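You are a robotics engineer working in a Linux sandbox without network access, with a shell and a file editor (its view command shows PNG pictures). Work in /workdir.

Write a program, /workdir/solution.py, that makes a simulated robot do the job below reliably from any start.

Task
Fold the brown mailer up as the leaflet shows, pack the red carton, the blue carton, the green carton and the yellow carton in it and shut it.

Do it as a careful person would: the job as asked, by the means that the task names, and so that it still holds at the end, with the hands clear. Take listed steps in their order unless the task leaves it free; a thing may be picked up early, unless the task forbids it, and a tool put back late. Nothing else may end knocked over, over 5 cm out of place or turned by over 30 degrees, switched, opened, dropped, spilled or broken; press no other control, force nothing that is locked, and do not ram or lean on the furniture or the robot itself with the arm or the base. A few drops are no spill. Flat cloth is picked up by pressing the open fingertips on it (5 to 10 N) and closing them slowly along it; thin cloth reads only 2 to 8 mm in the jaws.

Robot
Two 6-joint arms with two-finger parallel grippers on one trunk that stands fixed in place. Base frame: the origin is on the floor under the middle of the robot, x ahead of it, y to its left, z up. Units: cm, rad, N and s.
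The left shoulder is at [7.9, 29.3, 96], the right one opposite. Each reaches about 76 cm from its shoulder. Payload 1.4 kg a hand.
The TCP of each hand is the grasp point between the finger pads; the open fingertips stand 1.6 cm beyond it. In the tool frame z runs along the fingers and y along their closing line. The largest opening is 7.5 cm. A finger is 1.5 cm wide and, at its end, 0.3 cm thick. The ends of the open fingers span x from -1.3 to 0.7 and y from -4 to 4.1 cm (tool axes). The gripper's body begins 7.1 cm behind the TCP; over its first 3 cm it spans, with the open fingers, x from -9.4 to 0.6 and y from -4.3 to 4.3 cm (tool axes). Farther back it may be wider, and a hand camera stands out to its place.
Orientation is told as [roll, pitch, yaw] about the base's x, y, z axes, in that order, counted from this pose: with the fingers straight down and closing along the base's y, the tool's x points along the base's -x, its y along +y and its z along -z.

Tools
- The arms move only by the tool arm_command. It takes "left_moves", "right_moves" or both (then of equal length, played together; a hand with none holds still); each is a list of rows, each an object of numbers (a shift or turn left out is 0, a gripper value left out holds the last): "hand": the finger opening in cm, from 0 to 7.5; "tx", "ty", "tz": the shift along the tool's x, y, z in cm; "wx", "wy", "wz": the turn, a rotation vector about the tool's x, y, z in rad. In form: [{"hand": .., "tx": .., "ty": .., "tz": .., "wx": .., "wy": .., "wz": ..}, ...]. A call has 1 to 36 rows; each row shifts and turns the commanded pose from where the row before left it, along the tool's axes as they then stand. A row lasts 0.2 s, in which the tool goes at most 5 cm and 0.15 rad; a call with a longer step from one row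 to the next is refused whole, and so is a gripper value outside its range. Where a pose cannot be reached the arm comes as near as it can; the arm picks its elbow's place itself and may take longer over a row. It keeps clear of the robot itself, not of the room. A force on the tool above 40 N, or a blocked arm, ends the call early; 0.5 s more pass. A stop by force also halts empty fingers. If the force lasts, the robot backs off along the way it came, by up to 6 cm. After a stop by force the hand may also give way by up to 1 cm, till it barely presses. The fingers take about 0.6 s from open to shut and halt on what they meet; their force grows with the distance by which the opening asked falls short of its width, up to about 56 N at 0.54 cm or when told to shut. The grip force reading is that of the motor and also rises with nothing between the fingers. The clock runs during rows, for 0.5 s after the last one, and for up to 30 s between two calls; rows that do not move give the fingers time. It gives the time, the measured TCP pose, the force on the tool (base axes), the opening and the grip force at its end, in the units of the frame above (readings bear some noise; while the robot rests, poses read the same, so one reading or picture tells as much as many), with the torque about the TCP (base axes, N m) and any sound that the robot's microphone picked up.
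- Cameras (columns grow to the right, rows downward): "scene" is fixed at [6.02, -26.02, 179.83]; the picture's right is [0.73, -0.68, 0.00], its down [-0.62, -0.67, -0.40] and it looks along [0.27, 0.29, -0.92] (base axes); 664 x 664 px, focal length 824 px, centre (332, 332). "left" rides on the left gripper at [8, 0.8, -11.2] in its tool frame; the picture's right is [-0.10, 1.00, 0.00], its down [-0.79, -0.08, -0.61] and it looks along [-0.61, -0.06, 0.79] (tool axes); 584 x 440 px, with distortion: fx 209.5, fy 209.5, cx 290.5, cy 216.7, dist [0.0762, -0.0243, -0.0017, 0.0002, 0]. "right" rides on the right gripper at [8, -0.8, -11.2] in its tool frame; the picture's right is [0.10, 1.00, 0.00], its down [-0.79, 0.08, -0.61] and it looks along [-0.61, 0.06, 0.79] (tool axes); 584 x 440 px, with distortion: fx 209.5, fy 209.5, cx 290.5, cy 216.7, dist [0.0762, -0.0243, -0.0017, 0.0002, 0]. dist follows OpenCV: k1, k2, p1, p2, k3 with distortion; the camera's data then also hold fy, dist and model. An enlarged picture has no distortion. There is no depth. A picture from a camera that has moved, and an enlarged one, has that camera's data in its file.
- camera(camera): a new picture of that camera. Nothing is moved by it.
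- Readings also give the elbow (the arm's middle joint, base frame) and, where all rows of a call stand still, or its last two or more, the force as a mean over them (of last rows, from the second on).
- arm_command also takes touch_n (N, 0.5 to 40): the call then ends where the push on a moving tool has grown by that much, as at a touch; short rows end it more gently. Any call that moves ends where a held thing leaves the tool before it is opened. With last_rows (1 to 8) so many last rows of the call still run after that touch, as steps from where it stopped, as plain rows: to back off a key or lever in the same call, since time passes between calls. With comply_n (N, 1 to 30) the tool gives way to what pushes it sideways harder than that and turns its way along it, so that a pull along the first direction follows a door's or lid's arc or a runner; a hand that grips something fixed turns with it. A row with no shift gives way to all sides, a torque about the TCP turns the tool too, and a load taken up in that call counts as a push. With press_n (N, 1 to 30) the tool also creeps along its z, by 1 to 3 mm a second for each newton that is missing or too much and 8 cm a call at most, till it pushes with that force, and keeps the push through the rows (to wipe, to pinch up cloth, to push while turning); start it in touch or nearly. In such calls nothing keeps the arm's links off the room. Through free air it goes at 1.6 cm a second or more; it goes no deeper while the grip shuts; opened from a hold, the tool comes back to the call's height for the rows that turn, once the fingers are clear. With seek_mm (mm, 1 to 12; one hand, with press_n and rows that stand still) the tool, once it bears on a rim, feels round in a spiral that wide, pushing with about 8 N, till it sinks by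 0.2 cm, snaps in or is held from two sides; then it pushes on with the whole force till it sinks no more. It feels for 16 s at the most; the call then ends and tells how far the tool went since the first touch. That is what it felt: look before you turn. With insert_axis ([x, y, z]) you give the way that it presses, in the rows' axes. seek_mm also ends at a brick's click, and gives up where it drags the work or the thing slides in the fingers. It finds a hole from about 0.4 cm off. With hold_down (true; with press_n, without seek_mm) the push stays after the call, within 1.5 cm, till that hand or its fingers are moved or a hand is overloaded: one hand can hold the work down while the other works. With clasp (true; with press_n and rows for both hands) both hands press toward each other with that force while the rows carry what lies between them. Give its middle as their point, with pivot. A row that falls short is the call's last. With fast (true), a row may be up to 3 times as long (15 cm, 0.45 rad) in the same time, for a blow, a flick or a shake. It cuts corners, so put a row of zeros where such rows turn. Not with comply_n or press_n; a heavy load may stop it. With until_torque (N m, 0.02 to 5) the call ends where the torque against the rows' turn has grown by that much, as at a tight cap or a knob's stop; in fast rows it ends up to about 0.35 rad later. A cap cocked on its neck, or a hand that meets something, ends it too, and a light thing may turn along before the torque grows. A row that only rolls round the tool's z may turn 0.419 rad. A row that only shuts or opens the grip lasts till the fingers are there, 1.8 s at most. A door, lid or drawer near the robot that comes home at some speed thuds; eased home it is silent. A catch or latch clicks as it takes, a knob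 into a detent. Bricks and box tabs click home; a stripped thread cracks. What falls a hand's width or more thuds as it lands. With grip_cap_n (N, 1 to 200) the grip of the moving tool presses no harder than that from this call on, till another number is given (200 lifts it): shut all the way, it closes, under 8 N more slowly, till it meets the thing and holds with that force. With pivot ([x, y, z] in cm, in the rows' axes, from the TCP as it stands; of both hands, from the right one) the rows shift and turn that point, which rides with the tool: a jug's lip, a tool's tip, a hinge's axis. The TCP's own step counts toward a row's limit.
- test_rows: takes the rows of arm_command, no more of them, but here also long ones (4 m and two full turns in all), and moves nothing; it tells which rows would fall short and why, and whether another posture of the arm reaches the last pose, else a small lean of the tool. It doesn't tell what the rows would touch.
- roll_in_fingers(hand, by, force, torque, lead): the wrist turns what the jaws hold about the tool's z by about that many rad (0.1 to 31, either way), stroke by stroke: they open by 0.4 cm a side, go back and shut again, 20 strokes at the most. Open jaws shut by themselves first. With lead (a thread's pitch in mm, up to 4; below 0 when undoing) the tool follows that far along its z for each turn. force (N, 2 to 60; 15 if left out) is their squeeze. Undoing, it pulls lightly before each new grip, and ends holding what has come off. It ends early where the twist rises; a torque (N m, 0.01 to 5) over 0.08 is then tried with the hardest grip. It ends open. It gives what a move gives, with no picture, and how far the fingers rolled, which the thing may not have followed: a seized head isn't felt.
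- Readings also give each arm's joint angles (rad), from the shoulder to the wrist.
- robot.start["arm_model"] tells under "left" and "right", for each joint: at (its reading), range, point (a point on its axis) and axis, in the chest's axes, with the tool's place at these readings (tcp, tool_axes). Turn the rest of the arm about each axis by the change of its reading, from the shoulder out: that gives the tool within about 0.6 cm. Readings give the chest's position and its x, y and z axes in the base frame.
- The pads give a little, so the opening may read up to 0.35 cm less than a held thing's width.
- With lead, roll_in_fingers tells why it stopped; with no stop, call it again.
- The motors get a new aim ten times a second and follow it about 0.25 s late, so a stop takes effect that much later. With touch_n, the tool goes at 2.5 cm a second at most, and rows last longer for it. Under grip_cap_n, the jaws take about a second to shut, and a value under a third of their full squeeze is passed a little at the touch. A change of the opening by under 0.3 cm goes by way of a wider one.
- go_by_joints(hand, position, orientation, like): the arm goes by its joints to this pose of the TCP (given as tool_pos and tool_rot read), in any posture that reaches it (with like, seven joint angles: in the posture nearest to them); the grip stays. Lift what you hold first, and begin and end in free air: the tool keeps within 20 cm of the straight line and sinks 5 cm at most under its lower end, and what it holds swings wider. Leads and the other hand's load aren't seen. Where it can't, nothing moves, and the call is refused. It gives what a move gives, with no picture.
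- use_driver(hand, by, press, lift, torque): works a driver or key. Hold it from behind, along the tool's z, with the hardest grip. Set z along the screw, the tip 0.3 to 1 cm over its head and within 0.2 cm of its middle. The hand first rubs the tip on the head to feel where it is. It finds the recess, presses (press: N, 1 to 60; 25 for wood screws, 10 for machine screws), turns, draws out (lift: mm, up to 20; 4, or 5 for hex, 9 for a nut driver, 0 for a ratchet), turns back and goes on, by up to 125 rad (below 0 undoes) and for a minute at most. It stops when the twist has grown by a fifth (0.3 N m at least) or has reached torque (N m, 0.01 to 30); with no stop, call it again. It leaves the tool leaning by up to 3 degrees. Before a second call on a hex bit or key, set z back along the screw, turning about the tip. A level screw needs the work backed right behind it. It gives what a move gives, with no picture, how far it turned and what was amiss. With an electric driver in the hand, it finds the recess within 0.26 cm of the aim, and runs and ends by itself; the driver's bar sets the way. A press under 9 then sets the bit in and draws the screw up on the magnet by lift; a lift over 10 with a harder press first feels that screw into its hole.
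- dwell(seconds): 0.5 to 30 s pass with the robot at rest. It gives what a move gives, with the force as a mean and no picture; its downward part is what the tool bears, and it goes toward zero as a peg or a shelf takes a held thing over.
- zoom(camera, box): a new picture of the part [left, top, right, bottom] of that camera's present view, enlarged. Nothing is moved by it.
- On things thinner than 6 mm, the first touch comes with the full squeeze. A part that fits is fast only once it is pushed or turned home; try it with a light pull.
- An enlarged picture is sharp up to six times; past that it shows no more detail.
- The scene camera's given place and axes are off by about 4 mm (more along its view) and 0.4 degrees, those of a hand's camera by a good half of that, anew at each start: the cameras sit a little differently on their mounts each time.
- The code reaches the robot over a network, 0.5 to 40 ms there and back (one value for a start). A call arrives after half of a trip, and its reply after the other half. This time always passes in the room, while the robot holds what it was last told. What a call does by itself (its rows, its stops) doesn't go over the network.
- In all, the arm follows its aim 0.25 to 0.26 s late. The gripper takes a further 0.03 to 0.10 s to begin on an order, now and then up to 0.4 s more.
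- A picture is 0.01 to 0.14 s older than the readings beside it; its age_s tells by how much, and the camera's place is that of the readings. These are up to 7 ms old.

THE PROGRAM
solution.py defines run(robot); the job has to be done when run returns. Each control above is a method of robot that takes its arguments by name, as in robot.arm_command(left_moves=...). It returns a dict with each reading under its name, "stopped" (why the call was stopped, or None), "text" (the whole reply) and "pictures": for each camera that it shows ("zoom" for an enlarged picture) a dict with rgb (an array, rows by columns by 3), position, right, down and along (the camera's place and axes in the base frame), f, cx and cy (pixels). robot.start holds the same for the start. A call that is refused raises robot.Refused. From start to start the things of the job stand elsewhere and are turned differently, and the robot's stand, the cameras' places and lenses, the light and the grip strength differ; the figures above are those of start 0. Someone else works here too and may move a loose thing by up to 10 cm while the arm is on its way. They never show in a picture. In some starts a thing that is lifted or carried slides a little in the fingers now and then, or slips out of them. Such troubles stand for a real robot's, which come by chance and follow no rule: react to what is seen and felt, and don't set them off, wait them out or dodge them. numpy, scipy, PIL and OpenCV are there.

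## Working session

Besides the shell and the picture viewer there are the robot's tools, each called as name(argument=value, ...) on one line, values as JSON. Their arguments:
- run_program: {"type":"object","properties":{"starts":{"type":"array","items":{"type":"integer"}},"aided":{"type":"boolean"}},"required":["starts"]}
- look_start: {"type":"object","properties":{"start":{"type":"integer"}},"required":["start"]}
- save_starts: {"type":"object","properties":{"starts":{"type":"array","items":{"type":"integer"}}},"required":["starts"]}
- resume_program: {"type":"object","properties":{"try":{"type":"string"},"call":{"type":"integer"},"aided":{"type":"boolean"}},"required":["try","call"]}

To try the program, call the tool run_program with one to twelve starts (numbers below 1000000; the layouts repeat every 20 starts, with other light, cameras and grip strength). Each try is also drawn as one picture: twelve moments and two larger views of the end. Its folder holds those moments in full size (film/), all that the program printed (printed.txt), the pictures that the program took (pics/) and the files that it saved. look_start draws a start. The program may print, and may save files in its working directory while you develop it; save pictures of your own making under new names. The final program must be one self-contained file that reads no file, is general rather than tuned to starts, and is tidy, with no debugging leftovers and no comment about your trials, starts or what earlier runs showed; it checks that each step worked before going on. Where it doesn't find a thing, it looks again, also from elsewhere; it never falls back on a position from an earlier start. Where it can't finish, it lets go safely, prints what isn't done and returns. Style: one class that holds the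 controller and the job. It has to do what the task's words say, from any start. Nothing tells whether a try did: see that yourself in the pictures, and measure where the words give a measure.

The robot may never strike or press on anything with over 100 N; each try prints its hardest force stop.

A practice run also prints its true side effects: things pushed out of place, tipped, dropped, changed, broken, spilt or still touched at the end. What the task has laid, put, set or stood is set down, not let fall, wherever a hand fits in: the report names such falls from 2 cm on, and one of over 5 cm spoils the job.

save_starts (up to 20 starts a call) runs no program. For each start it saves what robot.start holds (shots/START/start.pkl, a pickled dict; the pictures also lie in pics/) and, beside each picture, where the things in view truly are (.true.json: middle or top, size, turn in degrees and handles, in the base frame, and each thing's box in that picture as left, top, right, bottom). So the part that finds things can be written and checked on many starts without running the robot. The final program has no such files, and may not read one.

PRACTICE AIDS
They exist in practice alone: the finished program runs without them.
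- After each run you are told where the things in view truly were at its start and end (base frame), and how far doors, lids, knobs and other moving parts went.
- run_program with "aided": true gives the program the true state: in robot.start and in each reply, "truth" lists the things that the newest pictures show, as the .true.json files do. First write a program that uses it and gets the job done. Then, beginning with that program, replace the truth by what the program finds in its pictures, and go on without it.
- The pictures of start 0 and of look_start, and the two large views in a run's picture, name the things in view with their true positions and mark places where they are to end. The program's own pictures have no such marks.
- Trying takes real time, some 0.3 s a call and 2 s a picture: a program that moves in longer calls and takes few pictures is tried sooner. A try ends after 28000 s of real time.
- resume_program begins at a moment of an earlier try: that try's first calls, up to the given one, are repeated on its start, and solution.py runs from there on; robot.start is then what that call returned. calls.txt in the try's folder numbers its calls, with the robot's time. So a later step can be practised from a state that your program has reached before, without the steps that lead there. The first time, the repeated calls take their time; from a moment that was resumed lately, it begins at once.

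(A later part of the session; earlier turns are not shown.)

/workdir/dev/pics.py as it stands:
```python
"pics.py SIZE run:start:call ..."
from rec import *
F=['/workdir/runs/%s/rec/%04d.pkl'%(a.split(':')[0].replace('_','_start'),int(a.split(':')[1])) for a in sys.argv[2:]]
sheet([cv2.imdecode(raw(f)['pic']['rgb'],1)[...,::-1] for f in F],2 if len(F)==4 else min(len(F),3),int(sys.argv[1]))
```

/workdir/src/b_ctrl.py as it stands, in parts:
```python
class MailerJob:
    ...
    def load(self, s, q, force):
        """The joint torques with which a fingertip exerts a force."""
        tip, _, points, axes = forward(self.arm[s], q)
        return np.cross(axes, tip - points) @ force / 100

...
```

```bash
cd /workdir && for n in 1 6 4; do echo "# $n"; awk '/MARK 7/{p=1} p' runs/074_start$n/log.txt | grep -E "MARK|curl|hold_lid|look|!!" | awk '/\[T=[5-9]/{print; exit} {print}' | sed -E 's/^[0-9]+ [0-9]+ //; s/  box//' | cut -c1-110; done; echo; awk '/Lid=10\]/{p=1} p' runs/074_start3/log.txt | grep -E "tuck_in|\[Lid|!!" | sed -E 's/^[0-9]+ [0-9]+ tuck_in//; s/  box//' | cut -c1-100 | head -36
```

```text
# 1
== MARK 7 call 489 t 702.6 box 36.3,1.9,-1.0/0 F=86 B=86 Lfe=89 Lbe=89 Lo=90 Lt=80 Li=99 Rfe=89 Rbe=89 Ro=90 R
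hold_lid r @5.9,6.2,8.0 e0.3,0.1,-0.1 F4,-2,8 w0.18 37.5,1.9,0.0/0
  look 495 37.4,1.9,-0.7 | err -0.1,-0.0,-0.7
curl l @9.3,2.0,18.9 e-0.4,-0.1,-0.1 F-0,1,2 w0.00 37.5,1.8,0.0/0
curl l @5.0,2.0,15.4 e2.4,-0.3,0.9 F6,2,12 w4.23 37.2,1.7,2.0/0 Lid=2 T=30
curl l @5.9,2.0,18.4 e0.8,-0.1,0.1 F-2,2,-1 w2.96 37.1,1.7,2.0/0 T=19
  look 503 37.0,1.8,0.8 [T=15] | err -0.0,0.1,-0.2
curl l @9.3,2.0,18.9 e-0.3,0.0,-0.2 F0,1,1 w0.00 37.0,1.7,1.0/0
curl l @5.0,2.0,15.4 e0.5,-0.0,-0.0 F2,0,6 w4.15 36.8,1.6,2.0/0 T=115
curl l @5.9,2.0,18.4 e0.1,-0.2,0.0 F-3,3,-1 w2.92 36.8,1.7,2.0/0 T=65
  look 511 36.8,1.8,1.0 [T=70] | err -0.0,0.1,-0.0 T+5
# 6
== MARK 7 call 614 t 897.0 box 36.6,1.1,0.0/0 F=86 B=87 Lfe=89 Lbe=89 Lo=90 Lt=79 Li=100 Rfe=89 Rbe=89 Ro=90 R
hold_lid r @5.8,6.2,8.0 e0.2,0.3,-0.1 F-1,-3,12 w0.22 37.3,0.7,0.0/0
  look 620 37.3,0.8,-0.4 | err -0.0,0.1,-0.4
curl l @9.2,2.0,18.9 e-0.1,0.4,-0.1 F-1,1,1 w0.01 37.3,0.7,0.0/0
curl l @4.9,2.0,15.4 e2.4,0.0,0.8 F5,3,10 w4.14 36.9,0.4,3.0/0 Lid=2 T=30
curl l @5.8,2.0,18.4 e0.8,0.3,0.1 F-3,2,-2 w2.96 36.9,0.5,2.0/0 T=18
  look 628 37.0,0.6,1.2 [T=32] | err -0.0,0.1,0.2 T+18
curl l @10.4,2.0,18.5 e-0.2,0.4,-0.0 F0,1,1 w0.00 37.0,0.6,1.0/0
curl l @5.9,2.0,15.4 e2.0,-0.1,1.0 F4,2,12 w4.20 36.9,0.5,2.0/0 T=36
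curl l @7.1,2.0,18.3 e0.5,0.2,0.0 F-3,3,-2 w3.00 36.9,0.5,2.0/0 T=19
  look 636 37.0,0.6,1.4 [T=28] | err -0.0,0.1,-0.6 T+10
curl l @9.8,2.0,18.7 e-0.2,0.4,-0.2 F-1,-0,1 w0.03 37.0,0.5,1.0/0
curl l @5.2,2.0,13.7 e-0.2,0.5,-0.4 F-2,1,4 w3.32 36.9,0.5,1.0/1 T=141
curl l @6.5,2.0,18.4 e0.3,0.5,-0.0 F-1,-0,0 w2.95 37.0,0.5,1.0/2 T=81
  look 644 37.0,0.6,0.2 [T=86] | err -0.0,0.0,-0.8 T+5
# 4
== MARK 7 call 485 t 711.5 box 36.5,-0.1,-1.0/0 F=86 B=86 Lfe=89 Lbe=89 Lo=90 Lt=81 Li=98 Rfe=89 Rbe=89 Ro=90 
hold_lid r @5.8,6.2,8.0 e0.1,0.0,-0.1 F1,0,12 w0.21 37.3,0.0,0.0/0
  look 491 37.1,-0.0,0.0 | err -0.2,-0.0,0.0
curl l @9.3,2.0,18.9 e-0.2,-0.0,0.0 F-1,-1,2 w0.00 37.2,0.0,0.0/0
curl l @5.0,2.0,15.4 e0.7,-0.1,0.3 F2,-1,8 w4.20 37.0,-0.2,2.0/0 T=109
curl l @6.0,2.0,18.4 e0.2,0.1,0.0 F-4,2,-1 w2.94 37.0,-0.2,1.0/0 T=61
  look 499 36.9,-0.1,1.2 [T=64] | err -0.1,0.0,0.2 T+3

  look 602 36.3,6.8,-0.1 [Lid=10] [T=77] | err -0.2,0.0,-0.1 Lid+3?
 r @6.0,0.0,2.2 e-0.1,0.0,-0.3 F4,-2,-3 w0.00 36.4,6.8,0.0/0
 l @3.1,-1.5,14.7 e-0.3,0.1,0.1 F-1,-1,2 w5.17 36.4,6.8,0.0/0 T=83
 l @2.2,-1.5,13.8 e0.1,0.3,-0.2 F-0,0,3 w5.17 STRAIN10 box 36.4,6.8,0.0/0 Lid=14 T=92
 l @0.6,-1.5,12.6 e-0.1,0.1,-0.0 F4,-3,2 w4.69 36.4,6.8,0.0/0 Lid=25 T=99
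 l @-0.8,-1.5,11.2 e0.1,0.3,-0.0 F2,-3,3 w4.25 36.1,6.8,-1.0/0 Lid=36 T=112
 l @-1.5,-1.5,10.1 e0.1,0.3,0.1 F0,-0,3 w4.25 36.1,6.9,-1.0/0 Lid=45
 l @-1.8,-1.5,9.3 e0.1,0.3,-0.0 F1,-1,3 w3.79 36.1,6.9,-1.0/0 Lid=53 T=120
 l @-2.1,-1.5,8.4 e0.1,0.4,-0.1 F2,-1,2 w3.79 36.1,6.9,-1.0/0 Lid=61
 l @-2.5,-1.5,7.5 e0.2,0.4,-0.1 F-0,-0,2 w3.79 36.1,6.8,-1.0/0 Lid=67
 l @-4.2,-1.5,7.0 e1.1,-0.1,0.2 F-1,0,3 w5.79 35.9,6.8,-1.0/0 Lid=77 T=97
  look 626 35.3,6.9,-1.8 [Lid=48] [T=72] | err -0.3,0.2,0.2 Lid+3 T-3?
 r @6.0,-0.0,2.2 e-0.1,0.0,-0.3 F4,-2,-3 w0.00 35.4,6.7,-2.0/0
 l @-2.0,-1.5,11.7 e-0.2,0.4,-0.1 F-1,-0,3 w5.27 35.4,6.7,-2.0/0 T=79
 l @-2.0,-1.5,10.7 e0.8,-0.0,0.0 F-4,1,0 w5.29 35.5,6.6,-2.0/0 T=97
 l @-2.0,-1.5,10.7 e0.4,-0.0,0.0 F-4,1,1 w5.27 35.5,6.6,-2.0/0 T=88
 l @-2.0,-1.5,10.7 e0.1,0.1,-0.1 F-4,2,-0 w5.27 35.5,6.6,-2.0/0 Lid=47 T=83
 l @-1.7,-1.5,10.5 e-0.4,0.3,-0.2 F2,-2,1 w4.69 35.5,6.7,-2.0/0 Lid=52
 l @-1.7,-1.5,10.5 e-0.1,0.4,-0.2 F2,-2,1 w4.69 35.6,6.7,-2.0/0 T=90
 l @-1.7,-1.5,10.5 e0.0,0.4,-0.2 F2,-1,0 w4.69 35.6,6.7,-2.0/0 T=93
 l @-1.6,-1.5,10.2 e0.1,0.2,-0.1 F1,-1,1 w4.34 35.9,6.6,-2.0/0 T=101
 l @-1.7,-1.5,10.0 e0.1,0.2,-0.1 F0,1,2 w4.34 36.2,6.4,-2.0/0 T=108
 l @-1.9,-1.5,9.2 e-0.1,0.2,-0.1 F-1,-2,1 w3.87 36.5,6.2,-2.0/0 Lid=60 T=112
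 l @-1.9,-1.5,9.2 e0.1,0.2,-0.1 F-4,2,0 w3.87 36.5,6.2,-2.0/0 T=116
 l @-2.2,-1.5,8.3 e0.1,0.3,-0.1 F-1,-1,1 w3.87 36.6,6.2,-2.0/0 Lid=67
 l @-2.2,-1.5,8.3 e0.3,0.2,-0.0 F-1,-2,2 w3.87 36.6,6.2,-2.0/0 T=121
 l @-2.5,-1.5,7.4 e0.4,0.2,0.1 F-1,0,1 w3.85 36.5,6.2,-2.0/0 Lid=69
 l @-2.5,-1.5,7.4 e0.6,0.2,0.2 F-3,-0,2 w3.85 36.5,6.2,-2.0/0
 l @-2.5,-1.5,7.4 e0.5,0.2,0.1 F-1,-1,1 w3.85 36.5,6.2,-2.0/0
 l @-4.2,-1.5,7.0 e1.0,-0.2,0.1 F-2,1,3 w5.72 35.8,6.2,-2.0/0 Lid=79 T=96
  look 665 35.4,6.3,-2.4 [Lid=48] [T=74] | err -0.2,0.2,-0.4
 r @6.0,0.0,2.2 e-0.0,0.1,-0.2 F3,-1,-3 w0.00 35.5,6.2,-2.0/0
 l @-2.3,-1.5,11.4 e-0.3,0.4,-0.1 F-0,1,4 w5.33 35.6,6.2,-2.0/0 T=78
 l @-2.2,-1.5,10.4 e0.9,-0.0,0.2 F-4,1,0 w5.33 35.6,6.1,-2.0/0 T=94
 l @-2.2,-1.5,10.4 e0.4,-0.0,0.1 F-3,0,1 w5.29 35.6,6.1,-2.0/0 T=85
 l @-2.2,-1.5,10.4 e0.1,0.1,-0.1 F2,-2,0 w5.28 35.6,6.1,-2.0/0 Lid=50 T=81
```

```bash
cd /workdir && f(){ awk -v a=$2 -v b=$3 '$1==a{p=1} $1==b{exit} p' runs/074_start$1/log.txt | grep -vE "withdraw|press_down" | sed -E 's/^([0-9]+) [0-9]+ /\1 /; s/  box//' | cut -c1-135; }; grep -m1 blank runs/074_start8/log.txt; awk '/MARK 2/{p=1} /folding the back:/{exit} p' runs/074_start8/log.txt | grep -vE "withdraw|press_down|pry_ear" | sed -E 's/^([0-9]+) [0-9]+ /\1 /; s/  box//' | cut -c1-135; echo; for n in 6 13; do grep -m1 blank runs/074_start$n/log.txt; awk '/MARK 2/{p=1} /\[B=(1[0-9]|3)\]/{print; exit} p' runs/074_start$n/log.txt | grep -vE "withdraw|press_down|pry_ear|approach" | sed -E 's/^([0-9]+) [0-9]+ /\1 /; s/  box//' | cut -c1-135; done
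```

```text
  blank 29.31,8.46,-9.55 box 29.9,7.9,-10.0/0 leaflet 59.152772389868325
== MARK 2 call 97 t 110.0 box 29.9,7.9,-10.0/0
-- lifting the back wall
98 approach l @6.5,5.0,3.8 e-0.4,0.2,0.0 F1,0,1 w0.01 29.9,7.9,-10.0/0
100 approach r @7.3,14.3,6.0 e0.1,-0.7,-0.0 F-1,2,-0 w0.01 29.9,7.9,-10.0/0
  look 108 29.9,7.9,-10.0 [B=0] [Rbe=12] | err -0.0,0.0,0.0
110 approach r @7.0,13.1,6.0 e-0.8,0.5,-0.3 F-2,2,1 w4.02 29.9,7.9,-10.0/0
111 lift_back r @7.0,12.1,1.3 e-0.2,0.3,-0.0 F-2,2,1 w4.02 29.9,7.9,-10.0/0
112 lift_back r @7.0,9.2,1.4 e0.5,0.0,-0.0 F4,0,3 w0.23 29.9,7.9,-10.0/0 Rbe=58
113 pinch r @7.0,9.2,1.4 e0.5,0.0,-0.0 F3,0,2 w0.24 29.9,8.0,-10.0/0
117 lift_back r @4.6,9.3,2.4 e0.1,-0.6,0.5 F-1,2,2 w0.19 28.7,9.0,-13.0/3 B=22 Lid=0 Rbe=62
118 lift_back r @5.9,9.2,2.3 e-1.0,0.0,0.0 F-0,0,4 w0.19 29.3,8.9,-16.0/0 B=27 Rbe=57
  look 119 29.3,8.9,-16.6 | err -0.2,-0.1,-0.6
121 carry r @7.8,9.3,2.3 e0.1,-0.5,0.5 F0,-0,2 w0.19 33.9,4.9,-2.0/3 F=2
  look 125 33.0,5.2,-4.3 [B=10] [Rbe=32] | err 0.0,-0.0,-0.3 Rbe-3
129 approach l @6.5,5.0,3.8 e-0.1,0.4,0.1 F-0,0,1 w0.00 33.0,5.2,-4.0/0
131 approach r @7.0,13.1,6.0 e-0.3,0.2,-0.1 F-4,1,1 w3.98 33.1,5.2,-4.0/9
132 lift_back r @7.0,12.1,1.3 e-1.2,-0.2,1.1 F-3,8,24 w3.93 33.1,5.2,-4.0/9
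133 lift_back r @7.0,9.2,1.4 e0.3,0.2,0.3 F5,1,5 w0.27 33.1,5.2,-4.0/9 Rbe=58
134 pinch r @7.0,9.2,1.4 e0.3,0.2,0.3 F4,2,5 w0.25 33.1,5.2,-4.0/9
139 lift_back r @4.6,9.2,2.4 e-0.3,-0.5,0.2 F-1,-0,5 w0.20 35.1,7.1,-19.0/1 B=62 Lid=0 Rbe=46
140 lift_back r @5.9,9.2,2.3 e0.8,-0.3,0.4 F-3,2,1 w0.20 35.2,6.5,-13.0/0 B=33 Rbe=55
  look 141 35.0,6.4,-12.9 | err 0.1,0.0,-0.9
143 carry r @5.5,9.9,2.3 e0.7,-0.2,0.3 F-2,0,2 w0.20 32.4,4.1,-1.0/0
  look 147 32.2,4.0,-0.1 [B=29] [Rbe=43] | err 0.0,-0.0,-0.1 Rbe-3
-- folding the back
150 approach r @-0.0,16.8,3.8 e-0.4,0.3,0.2 F1,1,-1 w0.00 32.2,4.0,0.0/0
  look 152 32.2,3.9,-0.1 | err -0.0,-0.1,-0.1
154 approach l @22.1,13.0,4.9 e-0.8,-0.1,-0.1 F-1,1,2 w0.00 32.2,4.0,0.0/0
155 fold_back l @22.1,5.8,4.9 e-0.3,-0.1,-0.1 F-1,-1,1 w0.00 32.2,4.0,0.0/0
156 fold_back l @7.1,5.8,17.1 e0.3,0.3,-0.3 F4,1,-1 w0.00 32.2,3.9,0.0/3 Lid=8 Rfe=2 Ro=3
157 fold_back l @5.9,-2.0,11.2 e0.4,-0.1,0.3 F-3,2,0 w0.00 32.2,4.0,0.0/0 B=85 Ro=-0
158 fold_back l @2.3,-3.0,3.6 e1.8,-0.5,1.6 F7,2,32 w0.00 32.1,3.9,1.0/2 B=101 T=5 Ro=-8 Rt=6
  !! stopped in row 3 (left hand): the force on the tool passed its limit at 42 N ; the commanded pose is now the measured one
159 crease l @5.0,-4.5,6.0 e-0.1,0.1,-0.1 F4,-0,12 w1.39 32.0,4.0,1.0/1 B=96 Lid=13 T=8 Rbe=44 Ro=-3 Rt=2

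  blank 31.17,2.10,-9.64 box 32.4,2.1,-10.0/0 leaflet 58.76310138901269
== MARK 2 call 144 t 155.1 box 32.4,2.1,-10.0/0
-- lifting the back wall
  look 155 32.4,2.1,-9.9 [B=-1] [Rbe=11] | err 0.0,0.0,0.1
158 lift_back r @7.0,12.1,1.3 e-0.3,0.2,0.1 F-1,1,2 w4.03 32.4,2.1,-10.0/0
159 lift_back r @7.0,9.2,1.4 e0.5,0.0,0.1 F4,0,4 w0.23 32.4,2.1,-10.0/0 Rbe=58
160 pinch r @7.0,9.2,1.4 e0.5,0.0,0.1 F4,1,3 w0.23 32.4,2.1,-10.0/0
164 lift_back r @4.6,9.2,2.4 e0.1,-0.7,0.7 F1,-1,-1 w0.22 32.1,3.6,-15.0/1 B=40 Lid=0
165 lift_back r @5.9,9.2,2.3 e0.6,-0.2,0.6 F-2,1,1 w0.22 33.7,3.1,-17.0/1 B=31 Rbe=56
  look 166 33.8,3.2,-17.7 | err 0.4,0.2,-0.7
168 carry r @6.1,9.8,2.3 e0.2,-0.2,0.4 F-2,0,2 w0.22 32.3,0.8,-1.0/1
  look 172 31.2,0.9,-3.1 [B=16] [Rbe=33] | err -0.0,0.0,-0.1 Rbe-2
  blank 29.21,9.24,-29.74 box 29.3,9.2,-30.0/0 leaflet 55.22938533711239
== MARK 2 call 82 t 88.9 box 29.3,9.2,-30.0/0
-- lifting the back wall
  look 93 29.3,9.2,-30.0 [B=0] [Lbe=8] | err -0.0,-0.0,-0.0 Lbe-4
  look 103 29.3,9.2,-30.0 [B=-0] [Lbe=21] | err -0.0,-0.0,-0.0 Lbe-5
106 lift_back l @7.0,12.1,1.3 e-0.5,-0.4,0.6 F-3,0,6 w3.94 29.3,9.2,-30.0/0
107 lift_back l @7.0,9.3,1.4 e1.0,0.3,0.1 F1,-1,6 w0.34 29.3,9.2,-30.0/0 Lbe=60
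108 pinch l @7.0,9.3,1.4 e0.9,0.3,0.1 F1,-1,7 w0.34 29.3,9.2,-30.0/0
113 lift_back l @4.6,9.2,2.4 e-0.1,-0.5,0.3 F-0,-0,6 w0.24 25.6,14.0,-45.0/0 B=19 Lid=-0 Lbe=68
114 lift_back l @5.9,9.2,2.3 e0.9,0.1,0.3 F-2,-1,1 w0.21 27.2,14.3,-47.0/13 B=4 Lid=5 Lbe=62
121 look r @-4.0,27.0,22.0 e-0.1,0.4,-0.1 F1,1,-2 w7.48 26.9,14.4,-47.0/13
126 look r @4.0,20.0,30.0 e0.1,-0.2,0.0 F0,-1,0 w7.48 26.8,14.4,-47.0/13
  GUARD lost
  WIDE look 115 16
  look 115 26.7,14.5,-47.9 | err -0.1,0.1,-0.9 tip-12 B+7 Lid-19 Lbe-26
  GUARD 115  tip -0>1(13) Lid -0>-13(7) Lbe 55>36(62)
131 carry l @8.4,8.9,2.3 e-0.2,-0.3,-0.0 F2,1,-2 w0.21 31.1,6.5,-19.0/14 Lid=9 T=2
  look 135 30.5,6.2,-18.2 [B=3] [Lbe=34] | err -0.2,-0.0,-0.2
```

```bash
cd /workdir/dev; python3 pics.py 440 074_8:119 074_8:125 074_8:152 074_8:153 074_6:166 074_13:115; cd ..; grep cartons runs/074_start{8,6,13}/log.txt | awk -F: '$2!=l{print; l=$2}' | cut -c6-130 | head -24; grep -E "lift_back r @4.6" runs/074_start6/log.txt | cut -c1-130
```

```text
074_start8/log.txt:  cartons red 16.6,22.6/41 blue 15.4,-15.9/155 green 24.5,33.5/11 yellow 25.9,-13.0/161
074_start8/log.txt:  cartons red 16.6,22.6/41 blue 15.4,-15.8/156 green 24.5,33.5/11 yellow 25.9,-13.0/161
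074_start8/log.txt:  cartons red 13.1,23.5/32 blue 10.1,-13.0/163 green 22.5,32.9/1 yellow 16.8,-13.3/152
074_start6/log.txt:  cartons red 8.9,18.6/94 blue 12.8,-16.5/12 green 19.2,19.4/83 yellow 24.2,-15.9/58
074_start6/log.txt:  cartons red 10.6,18.4/95 blue 12.8,-16.5/12 green 19.2,19.5/83 yellow 24.2,-15.8/58
074_start6/log.txt:  cartons red 10.6,18.4/95 blue 16.3,-16.9/42 green 19.3,19.4/83 yellow 24.2,-15.9/58
074_start6/log.txt:  cartons red 10.6,18.4/95 blue 16.1,-17.1/42 green 19.3,19.4/83 yellow 24.2,-15.9/58
074_start6/log.txt:  cartons red 10.6,18.4/95 blue 16.3,-17.0/43 green 19.3,19.4/83 yellow 24.2,-15.9/58
074_start6/log.txt:  cartons red 9.1,17.3/78 blue 10.7,-18.5/34 green 17.5,17.1/74 yellow 16.3,-18.8/48
074_start6/log.txt:  cartons red 2.3,3.2/90 blue 10.8,-18.7/35 green 17.4,17.0/74 yellow 16.5,-18.9/49
074_start6/log.txt:  cartons red 2.3,3.3/90 blue 2.7,-2.8/93 green 17.4,17.1/74 yellow 16.5,-18.9/49
074_start6/log.txt:  cartons red 2.5,3.3/91 blue 3.0,-2.8/94 green 17.4,17.3/75 yellow -1.0,-2.8/92
074_start6/log.txt:  cartons red 2.8,3.2/90 blue 3.2,-2.9/92 green -1.1,4.2/93 yellow -0.7,-2.8/90
074_start13/log.txt:  cartons red 8.5,17.2/140 blue 24.3,-19.9/103 green 13.0,22.4/111 yellow 28.2,-12.0/21
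074_start13/log.txt:  cartons red 10.3,10.5/103 blue 3.9,-25.5/75 green 15.4,15.9/81 yellow 11.6,-21.4/172
074_start13/log.txt:  cartons red 10.2,10.5/103 blue 2.2,-3.8/93 green 15.3,15.8/81 yellow 11.5,-21.5/172
164 194 lift_back r @4.6,9.2,2.4 e0.1,-0.7,0.7 F1,-1,-1 w0.22  box 32.1,3.6,-15.0/1 B=40 Lid=0
184 227 lift_back r @4.6,9.2,2.4 e0.2,-0.5,0.6 F-0,-0,-1 w0.25  box 31.0,2.4,-11.0/1 B=41 Lid=0 Rbe=54
205 261 lift_back r @4.6,9.2,2.4 e0.3,-0.3,0.6 F-1,-1,-1 w0.22  box 31.3,2.2,-11.0/1 B=42 Lid=0 Rbe=54
226 294 lift_back r @4.6,9.2,2.4 e0.1,-0.5,0.6 F-0,-1,-2 w0.22  box 31.7,2.3,-12.0/1 B=46 Lid=0 Rbe=52
247 328 lift_back r @4.6,9.3,2.4 e-0.3,-0.5,0.6 F-2,-0,4 w0.22  box 33.7,3.0,-17.0/0 B=61 Lid=0 Rbe=44
```

View /tmp/m.png

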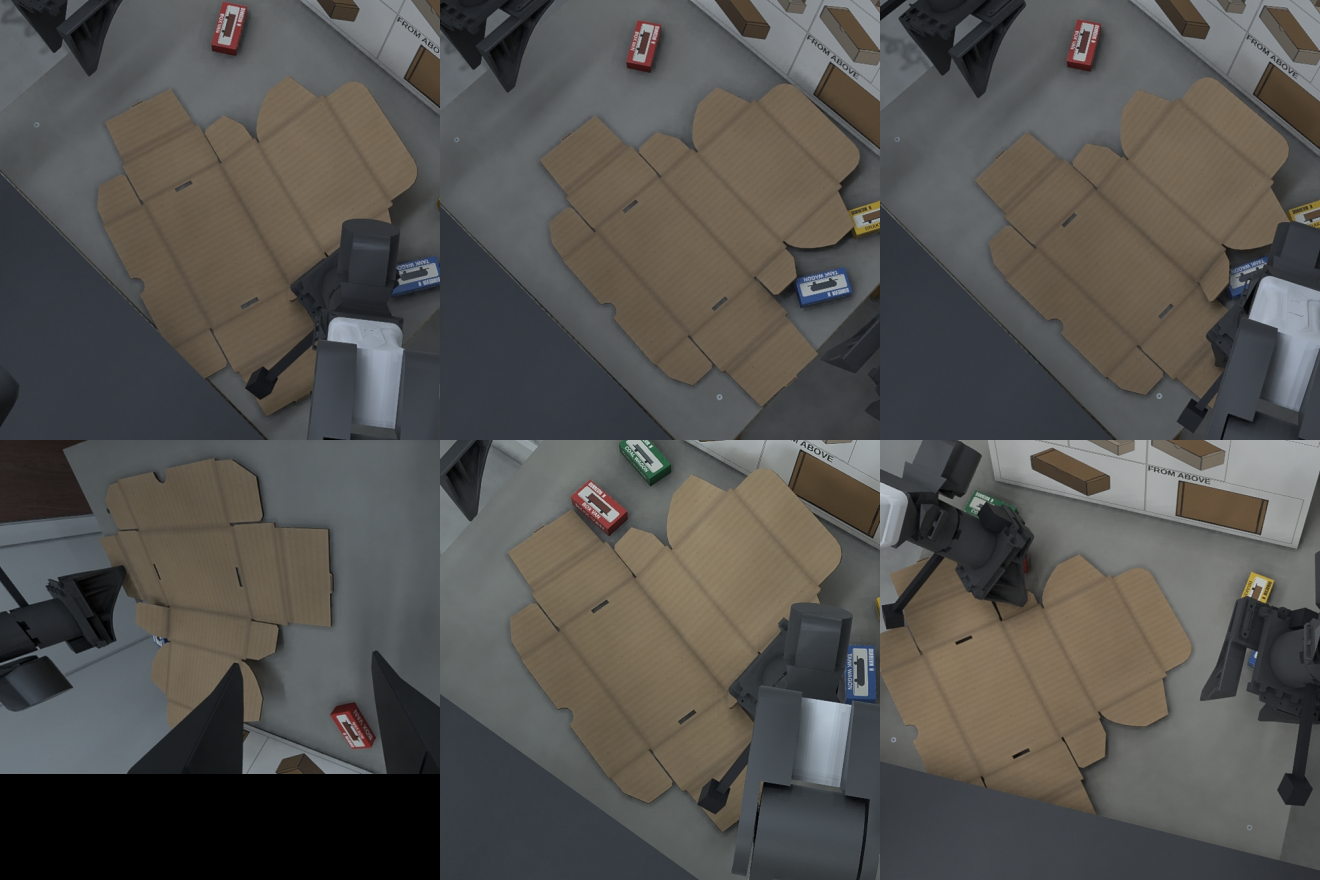

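```bash
cd /workdir; grep -m1 blank runs/074_start4/log.txt; awk '/MARK 6/{p=1} /MARK 7/{exit} p' runs/074_start4/log.txt | sed -E 's/^([0-9]+) [0-9]+ /\1 /; s/  box.*//' | cut -c1-175 | sed -n '7,40p'
```

```text
  blank 30.53,5.45,20.95 box 30.6,5.4,21.0/0 leaflet 60.34200521042778
  see scene 0.02 red -0.1,-0.0,0.5 
  see scene 0.01 blue -0.2,0.1,0.5 
  see scene 0.07 green -0.0,-0.1,-1.4 
  see scene 0.01 yellow -0.2,0.1,0.1 
  cartons red -0.5,28.3/101 blue 13.8,-15.7/141 green 9.6,29.3/55 yellow 17.3,-9.9/56
382 approach l @-0.5,28.3,5.8 e0.2,0.0,-0.0 F-4,1,0 w5.78
  see left 0.02 red -0.1,-0.0,0.8 
384 pick l @-0.6,28.3,0.8 e-0.2,0.2,-0.0 F-0,0,2 w5.78
385 pick l @-0.6,28.3,0.8 e0.1,0.2,-0.2 F3,0,5 w3.10
386 pick l @-0.6,28.3,3.8 e0.2,0.1,-0.1 F0,1,-2 w3.10
  !! stopped in row 26 (left hand): the arm was blocked; the commanded pose is now the measured one
387 bring l @-1.5,19.9,4.0 e0.0,0.0,0.0 F-1,1,1 w3.10
moving the red carton: stopped in row 26 (left hand): the arm was blocked; the commanded pose is now the measured one
  !! stopped in row 9 (left hand): the arm was blocked (forearm on something outside); the commanded pose is now the measured one
389 withdraw l @-0.6,20.3,4.1 e0.0,0.0,0.0 F3,5,-1 w3.10
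freeing the left hand: stopped in row 9 (left hand): the arm was blocked (forearm on something outside); the commanded pose is now the measured one
390 withdraw l @-1.0,22.3,9.0 e-0.2,-0.2,0.1 F0,0,-2 w3.10
391 withdraw l @-0.1,24.0,14.0 e-0.7,0.1,-0.2 F1,2,-2 w7.51 STRAIN163 box 37.1,0.0,0.0/0
  look 393 37.1,-0.0,-0.4 | err 0.0,-0.0,-0.4
  see scene 0.73 red 0.0,1.7,-16.4 
  see scene 0.01 blue -0.2,0.1,0.6 
  see scene 0.02 green -0.1,-0.1,0.4 
  see scene 0.01 yellow -0.2,0.1,0.1 
  see scene 0.01 red -0.1,0.0,-0.1 
  cartons red 0.9,20.9/72 blue 13.7,-15.8/141 green 9.4,29.3/57 yellow 17.3,-10.0/56
402 approach l @0.9,20.9,5.8 e0.0,-0.2,-0.0 F-4,2,-0 w5.79
  see left 0.02 red -0.0,0.1,0.6 
404 pick l @0.9,21.0,0.8 e-0.3,0.2,0.1 F-0,-1,1 w5.79
405 pick l @0.9,21.0,0.8 e-0.2,0.1,-0.1 F-1,-0,0 w3.12
406 pick l @0.9,21.0,3.8 e0.1,0.1,-0.1 F-0,-1,-3 w3.12
407 bring l @-0.3,3.4,8.2 e-0.3,-0.1,-0.0 F-3,2,0 w3.12
408 pack l @1.7,3.4,3.8 e-0.2,0.1,0.0 F-2,1,1 w3.12
409 pack l @1.7,3.4,3.8 e0.1,-0.0,0.1 F-2,2,1 w3.12
410 put_down l @2.2,3.4,1.5 e-0.0,0.1,0.0 F-3,2,1 w3.12
```

```bash
cd /workdir; awk '/MARK 6/{p=1} /MARK 7/{exit} p' runs/074_start3/log.txt | grep -E "cartons|put_down|!!|moving|bring|see.*(green|yellow)" | sed -E 's/^([0-9]+) [0-9]+ /\1 /; s/  box.*//' | cut -c1-120 | uniq -f1 | tail -32; python3 - <<'E'
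import pickle,numpy as np
d=pickle.load(open('/workdir/shots/0/start.pkl','rb')); print(np.degrees(d['arm_model']['left']['range']).round())
E
```

```text
392 bring l @-0.3,3.4,8.2 e-0.3,0.4,0.1 F-2,2,0 w3.05
396 put_down l @2.2,3.4,1.5 e-0.1,-0.1,0.1 F-6,2,8 w3.05
397 put_down l @2.2,3.4,1.5 e-0.2,-0.2,0.2 F0,0,-1 w3.88
  cartons red 2.3,3.6/90 blue 12.5,-16.7/169 green 13.7,26.3/69 yellow 18.2,-8.6/109
416 bring r @-0.3,3.4,8.2 e-0.2,-0.1,0.2 F-3,4,1 w3.08
420 put_down r @2.2,3.4,1.5 e-0.1,-0.0,0.3 F-1,0,1 w3.08
421 put_down r @2.2,3.4,1.5 e0.0,-0.2,0.2 F0,0,1 w3.89
  cartons red 2.3,3.7/90 blue 2.9,-5.4/90 green 13.7,26.4/69 yellow 18.2,-8.6/109
  see left 0.04 green 0.1,0.2,0.0 
  !! stopped in row 35 (left hand): the held thing left the tool; the commanded pose is now the measured one
438 bring l @-1.5,5.8,8.5 e0.0,0.0,0.0 F3,-2,-2 w0.00
moving the green carton: stopped in row 35 (left hand): the held thing left the tool; the commanded pose is now the meas
  see scene 1.93 yellow 0.1,-7.2,0.5 
  see scene 0.02 green 0.0,-0.2,0.1 
  see right 0.02 yellow -0.1,-0.3,-0.5 
  cartons red 2.4,3.8/89 blue 3.1,-5.4/90 green -0.1,15.8/88 yellow 18.4,-8.3/109
  see left 0.17 green 0.1,0.7,1.4 
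466 bring l @-1.8,3.4,8.2 e0.1,-0.1,-0.1 F-4,3,2 w3.07
469 put_down l @-1.8,3.4,1.5 e1.8,-1.0,0.8 F-2,2,8 w3.07
470 put_down l @-1.8,3.4,1.5 e2.0,-1.1,0.7 F-0,1,6 w3.88
  see scene 2.34 green -1.1,-7.8,8.9 
  see right 0.40 green 0.6,2.1,-0.1 
  cartons red 2.3,3.8/90 blue 3.0,-5.3/91 green 0.8,5.5/90 yellow 18.4,-8.1/110
  see left 0.02 yellow -0.1,-0.2,-0.3 
487 bring l @-1.8,3.4,8.2 e-0.1,0.0,0.0 F-2,1,0 w3.12
490 put_down l @-1.8,3.4,1.5 e-0.2,0.1,0.7 F-7,7,28 w3.12
491 put_down l @-1.8,3.4,1.5 e0.0,-0.2,1.3 F-1,1,2 w3.98
  see scene 0.99 yellow 0.6,-5.4,10.4 
  see scene 1.96 yellow 0.3,-8.9,8.5 
  see left 0.72 yellow 1.0,-4.6,10.2 
  see right 0.29 yellow 0.4,0.8,-0.1 
  cartons red 2.1,3.8/90 blue 2.9,-5.3/91 green 0.6,5.5/91 yellow -2.5,4.1/89
[[-148.  173.]
 [ -88.  118.]
 [   0.    0.]
 [   2.  175.]
 [ -88.   88.]
 [   2.  178.]
 [-118.  118.]]
```

```bash
cd /workdir; awk '$1>=461 && $1<=470' runs/074_start3/log.txt | cut -c1-140; grep -E "^ *(438|46[6-9])\b" runs/074_start3/calls.txt | cut -c1-260; cd dev; python3 pics.py 400 074_3:462 074_3:473 074_3:474 074_3:475
```

```text
462 656 pick l @-0.1,16.8,0.8 e-0.1,0.2,0.1 F-1,-1,2 w5.77  box 37.2,7.5,1.0/0
463 658 pick l @-0.1,16.8,0.8 e0.2,0.1,-0.0 F-3,0,1 w3.07  box 37.2,7.5,1.0/0
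464 659 pick l @-0.1,16.8,3.8 e0.1,0.0,0.1 F-0,-0,-2 w3.07  box 37.2,7.5,1.0/0
466 668 bring l @-1.8,3.4,8.2 e0.1,-0.1,-0.1 F-4,3,2 w3.07  box 37.2,7.5,1.0/0
467 670 pack l @-1.9,3.4,3.8 e-0.2,0.2,-0.0 F-0,-0,2 w3.07  box 37.2,7.5,1.0/0
468 670 pack l @-1.9,3.4,3.8 e0.1,0.0,-0.1 F-3,1,0 w3.07  box 37.2,7.5,1.0/0
469 672 put_down l @-1.8,3.4,1.5 e1.8,-1.0,0.8 F-2,2,8 w3.07  box 37.2,7.5,0.0/1
470 673 put_down l @-1.8,3.4,1.5 e2.0,-1.1,0.7 F-0,1,6 w3.88  box 37.2,7.5,0.0/0 Lid=-3
438 640.8 s arm_command
466 668.2 s arm_command
467 669.6 s arm_command
468 670.3 s arm_command
469 671.6 s arm_commandTraceback (most recent call last):
  File "/workdir/dev/pics.py", line 4, in <module>
    sheet([cv2.imdecode(raw(f)['pic']['rgb'],1)[...,::-1] for f in F],2 if len(F)==4 else min(len(F),3),int(sys.argv[1]))
                        ~~~^^^
  File "/workdir/dev/rec.py", line 9, in raw
    d=pickle.load(open(f,'rb')); d['f']=f; return d
                  ~~~~^^^^^^^^
FileNotFoundError: [Errno 2] No such file or directory: '/workdir/runs/074_start3/rec/0462.pkl'
```

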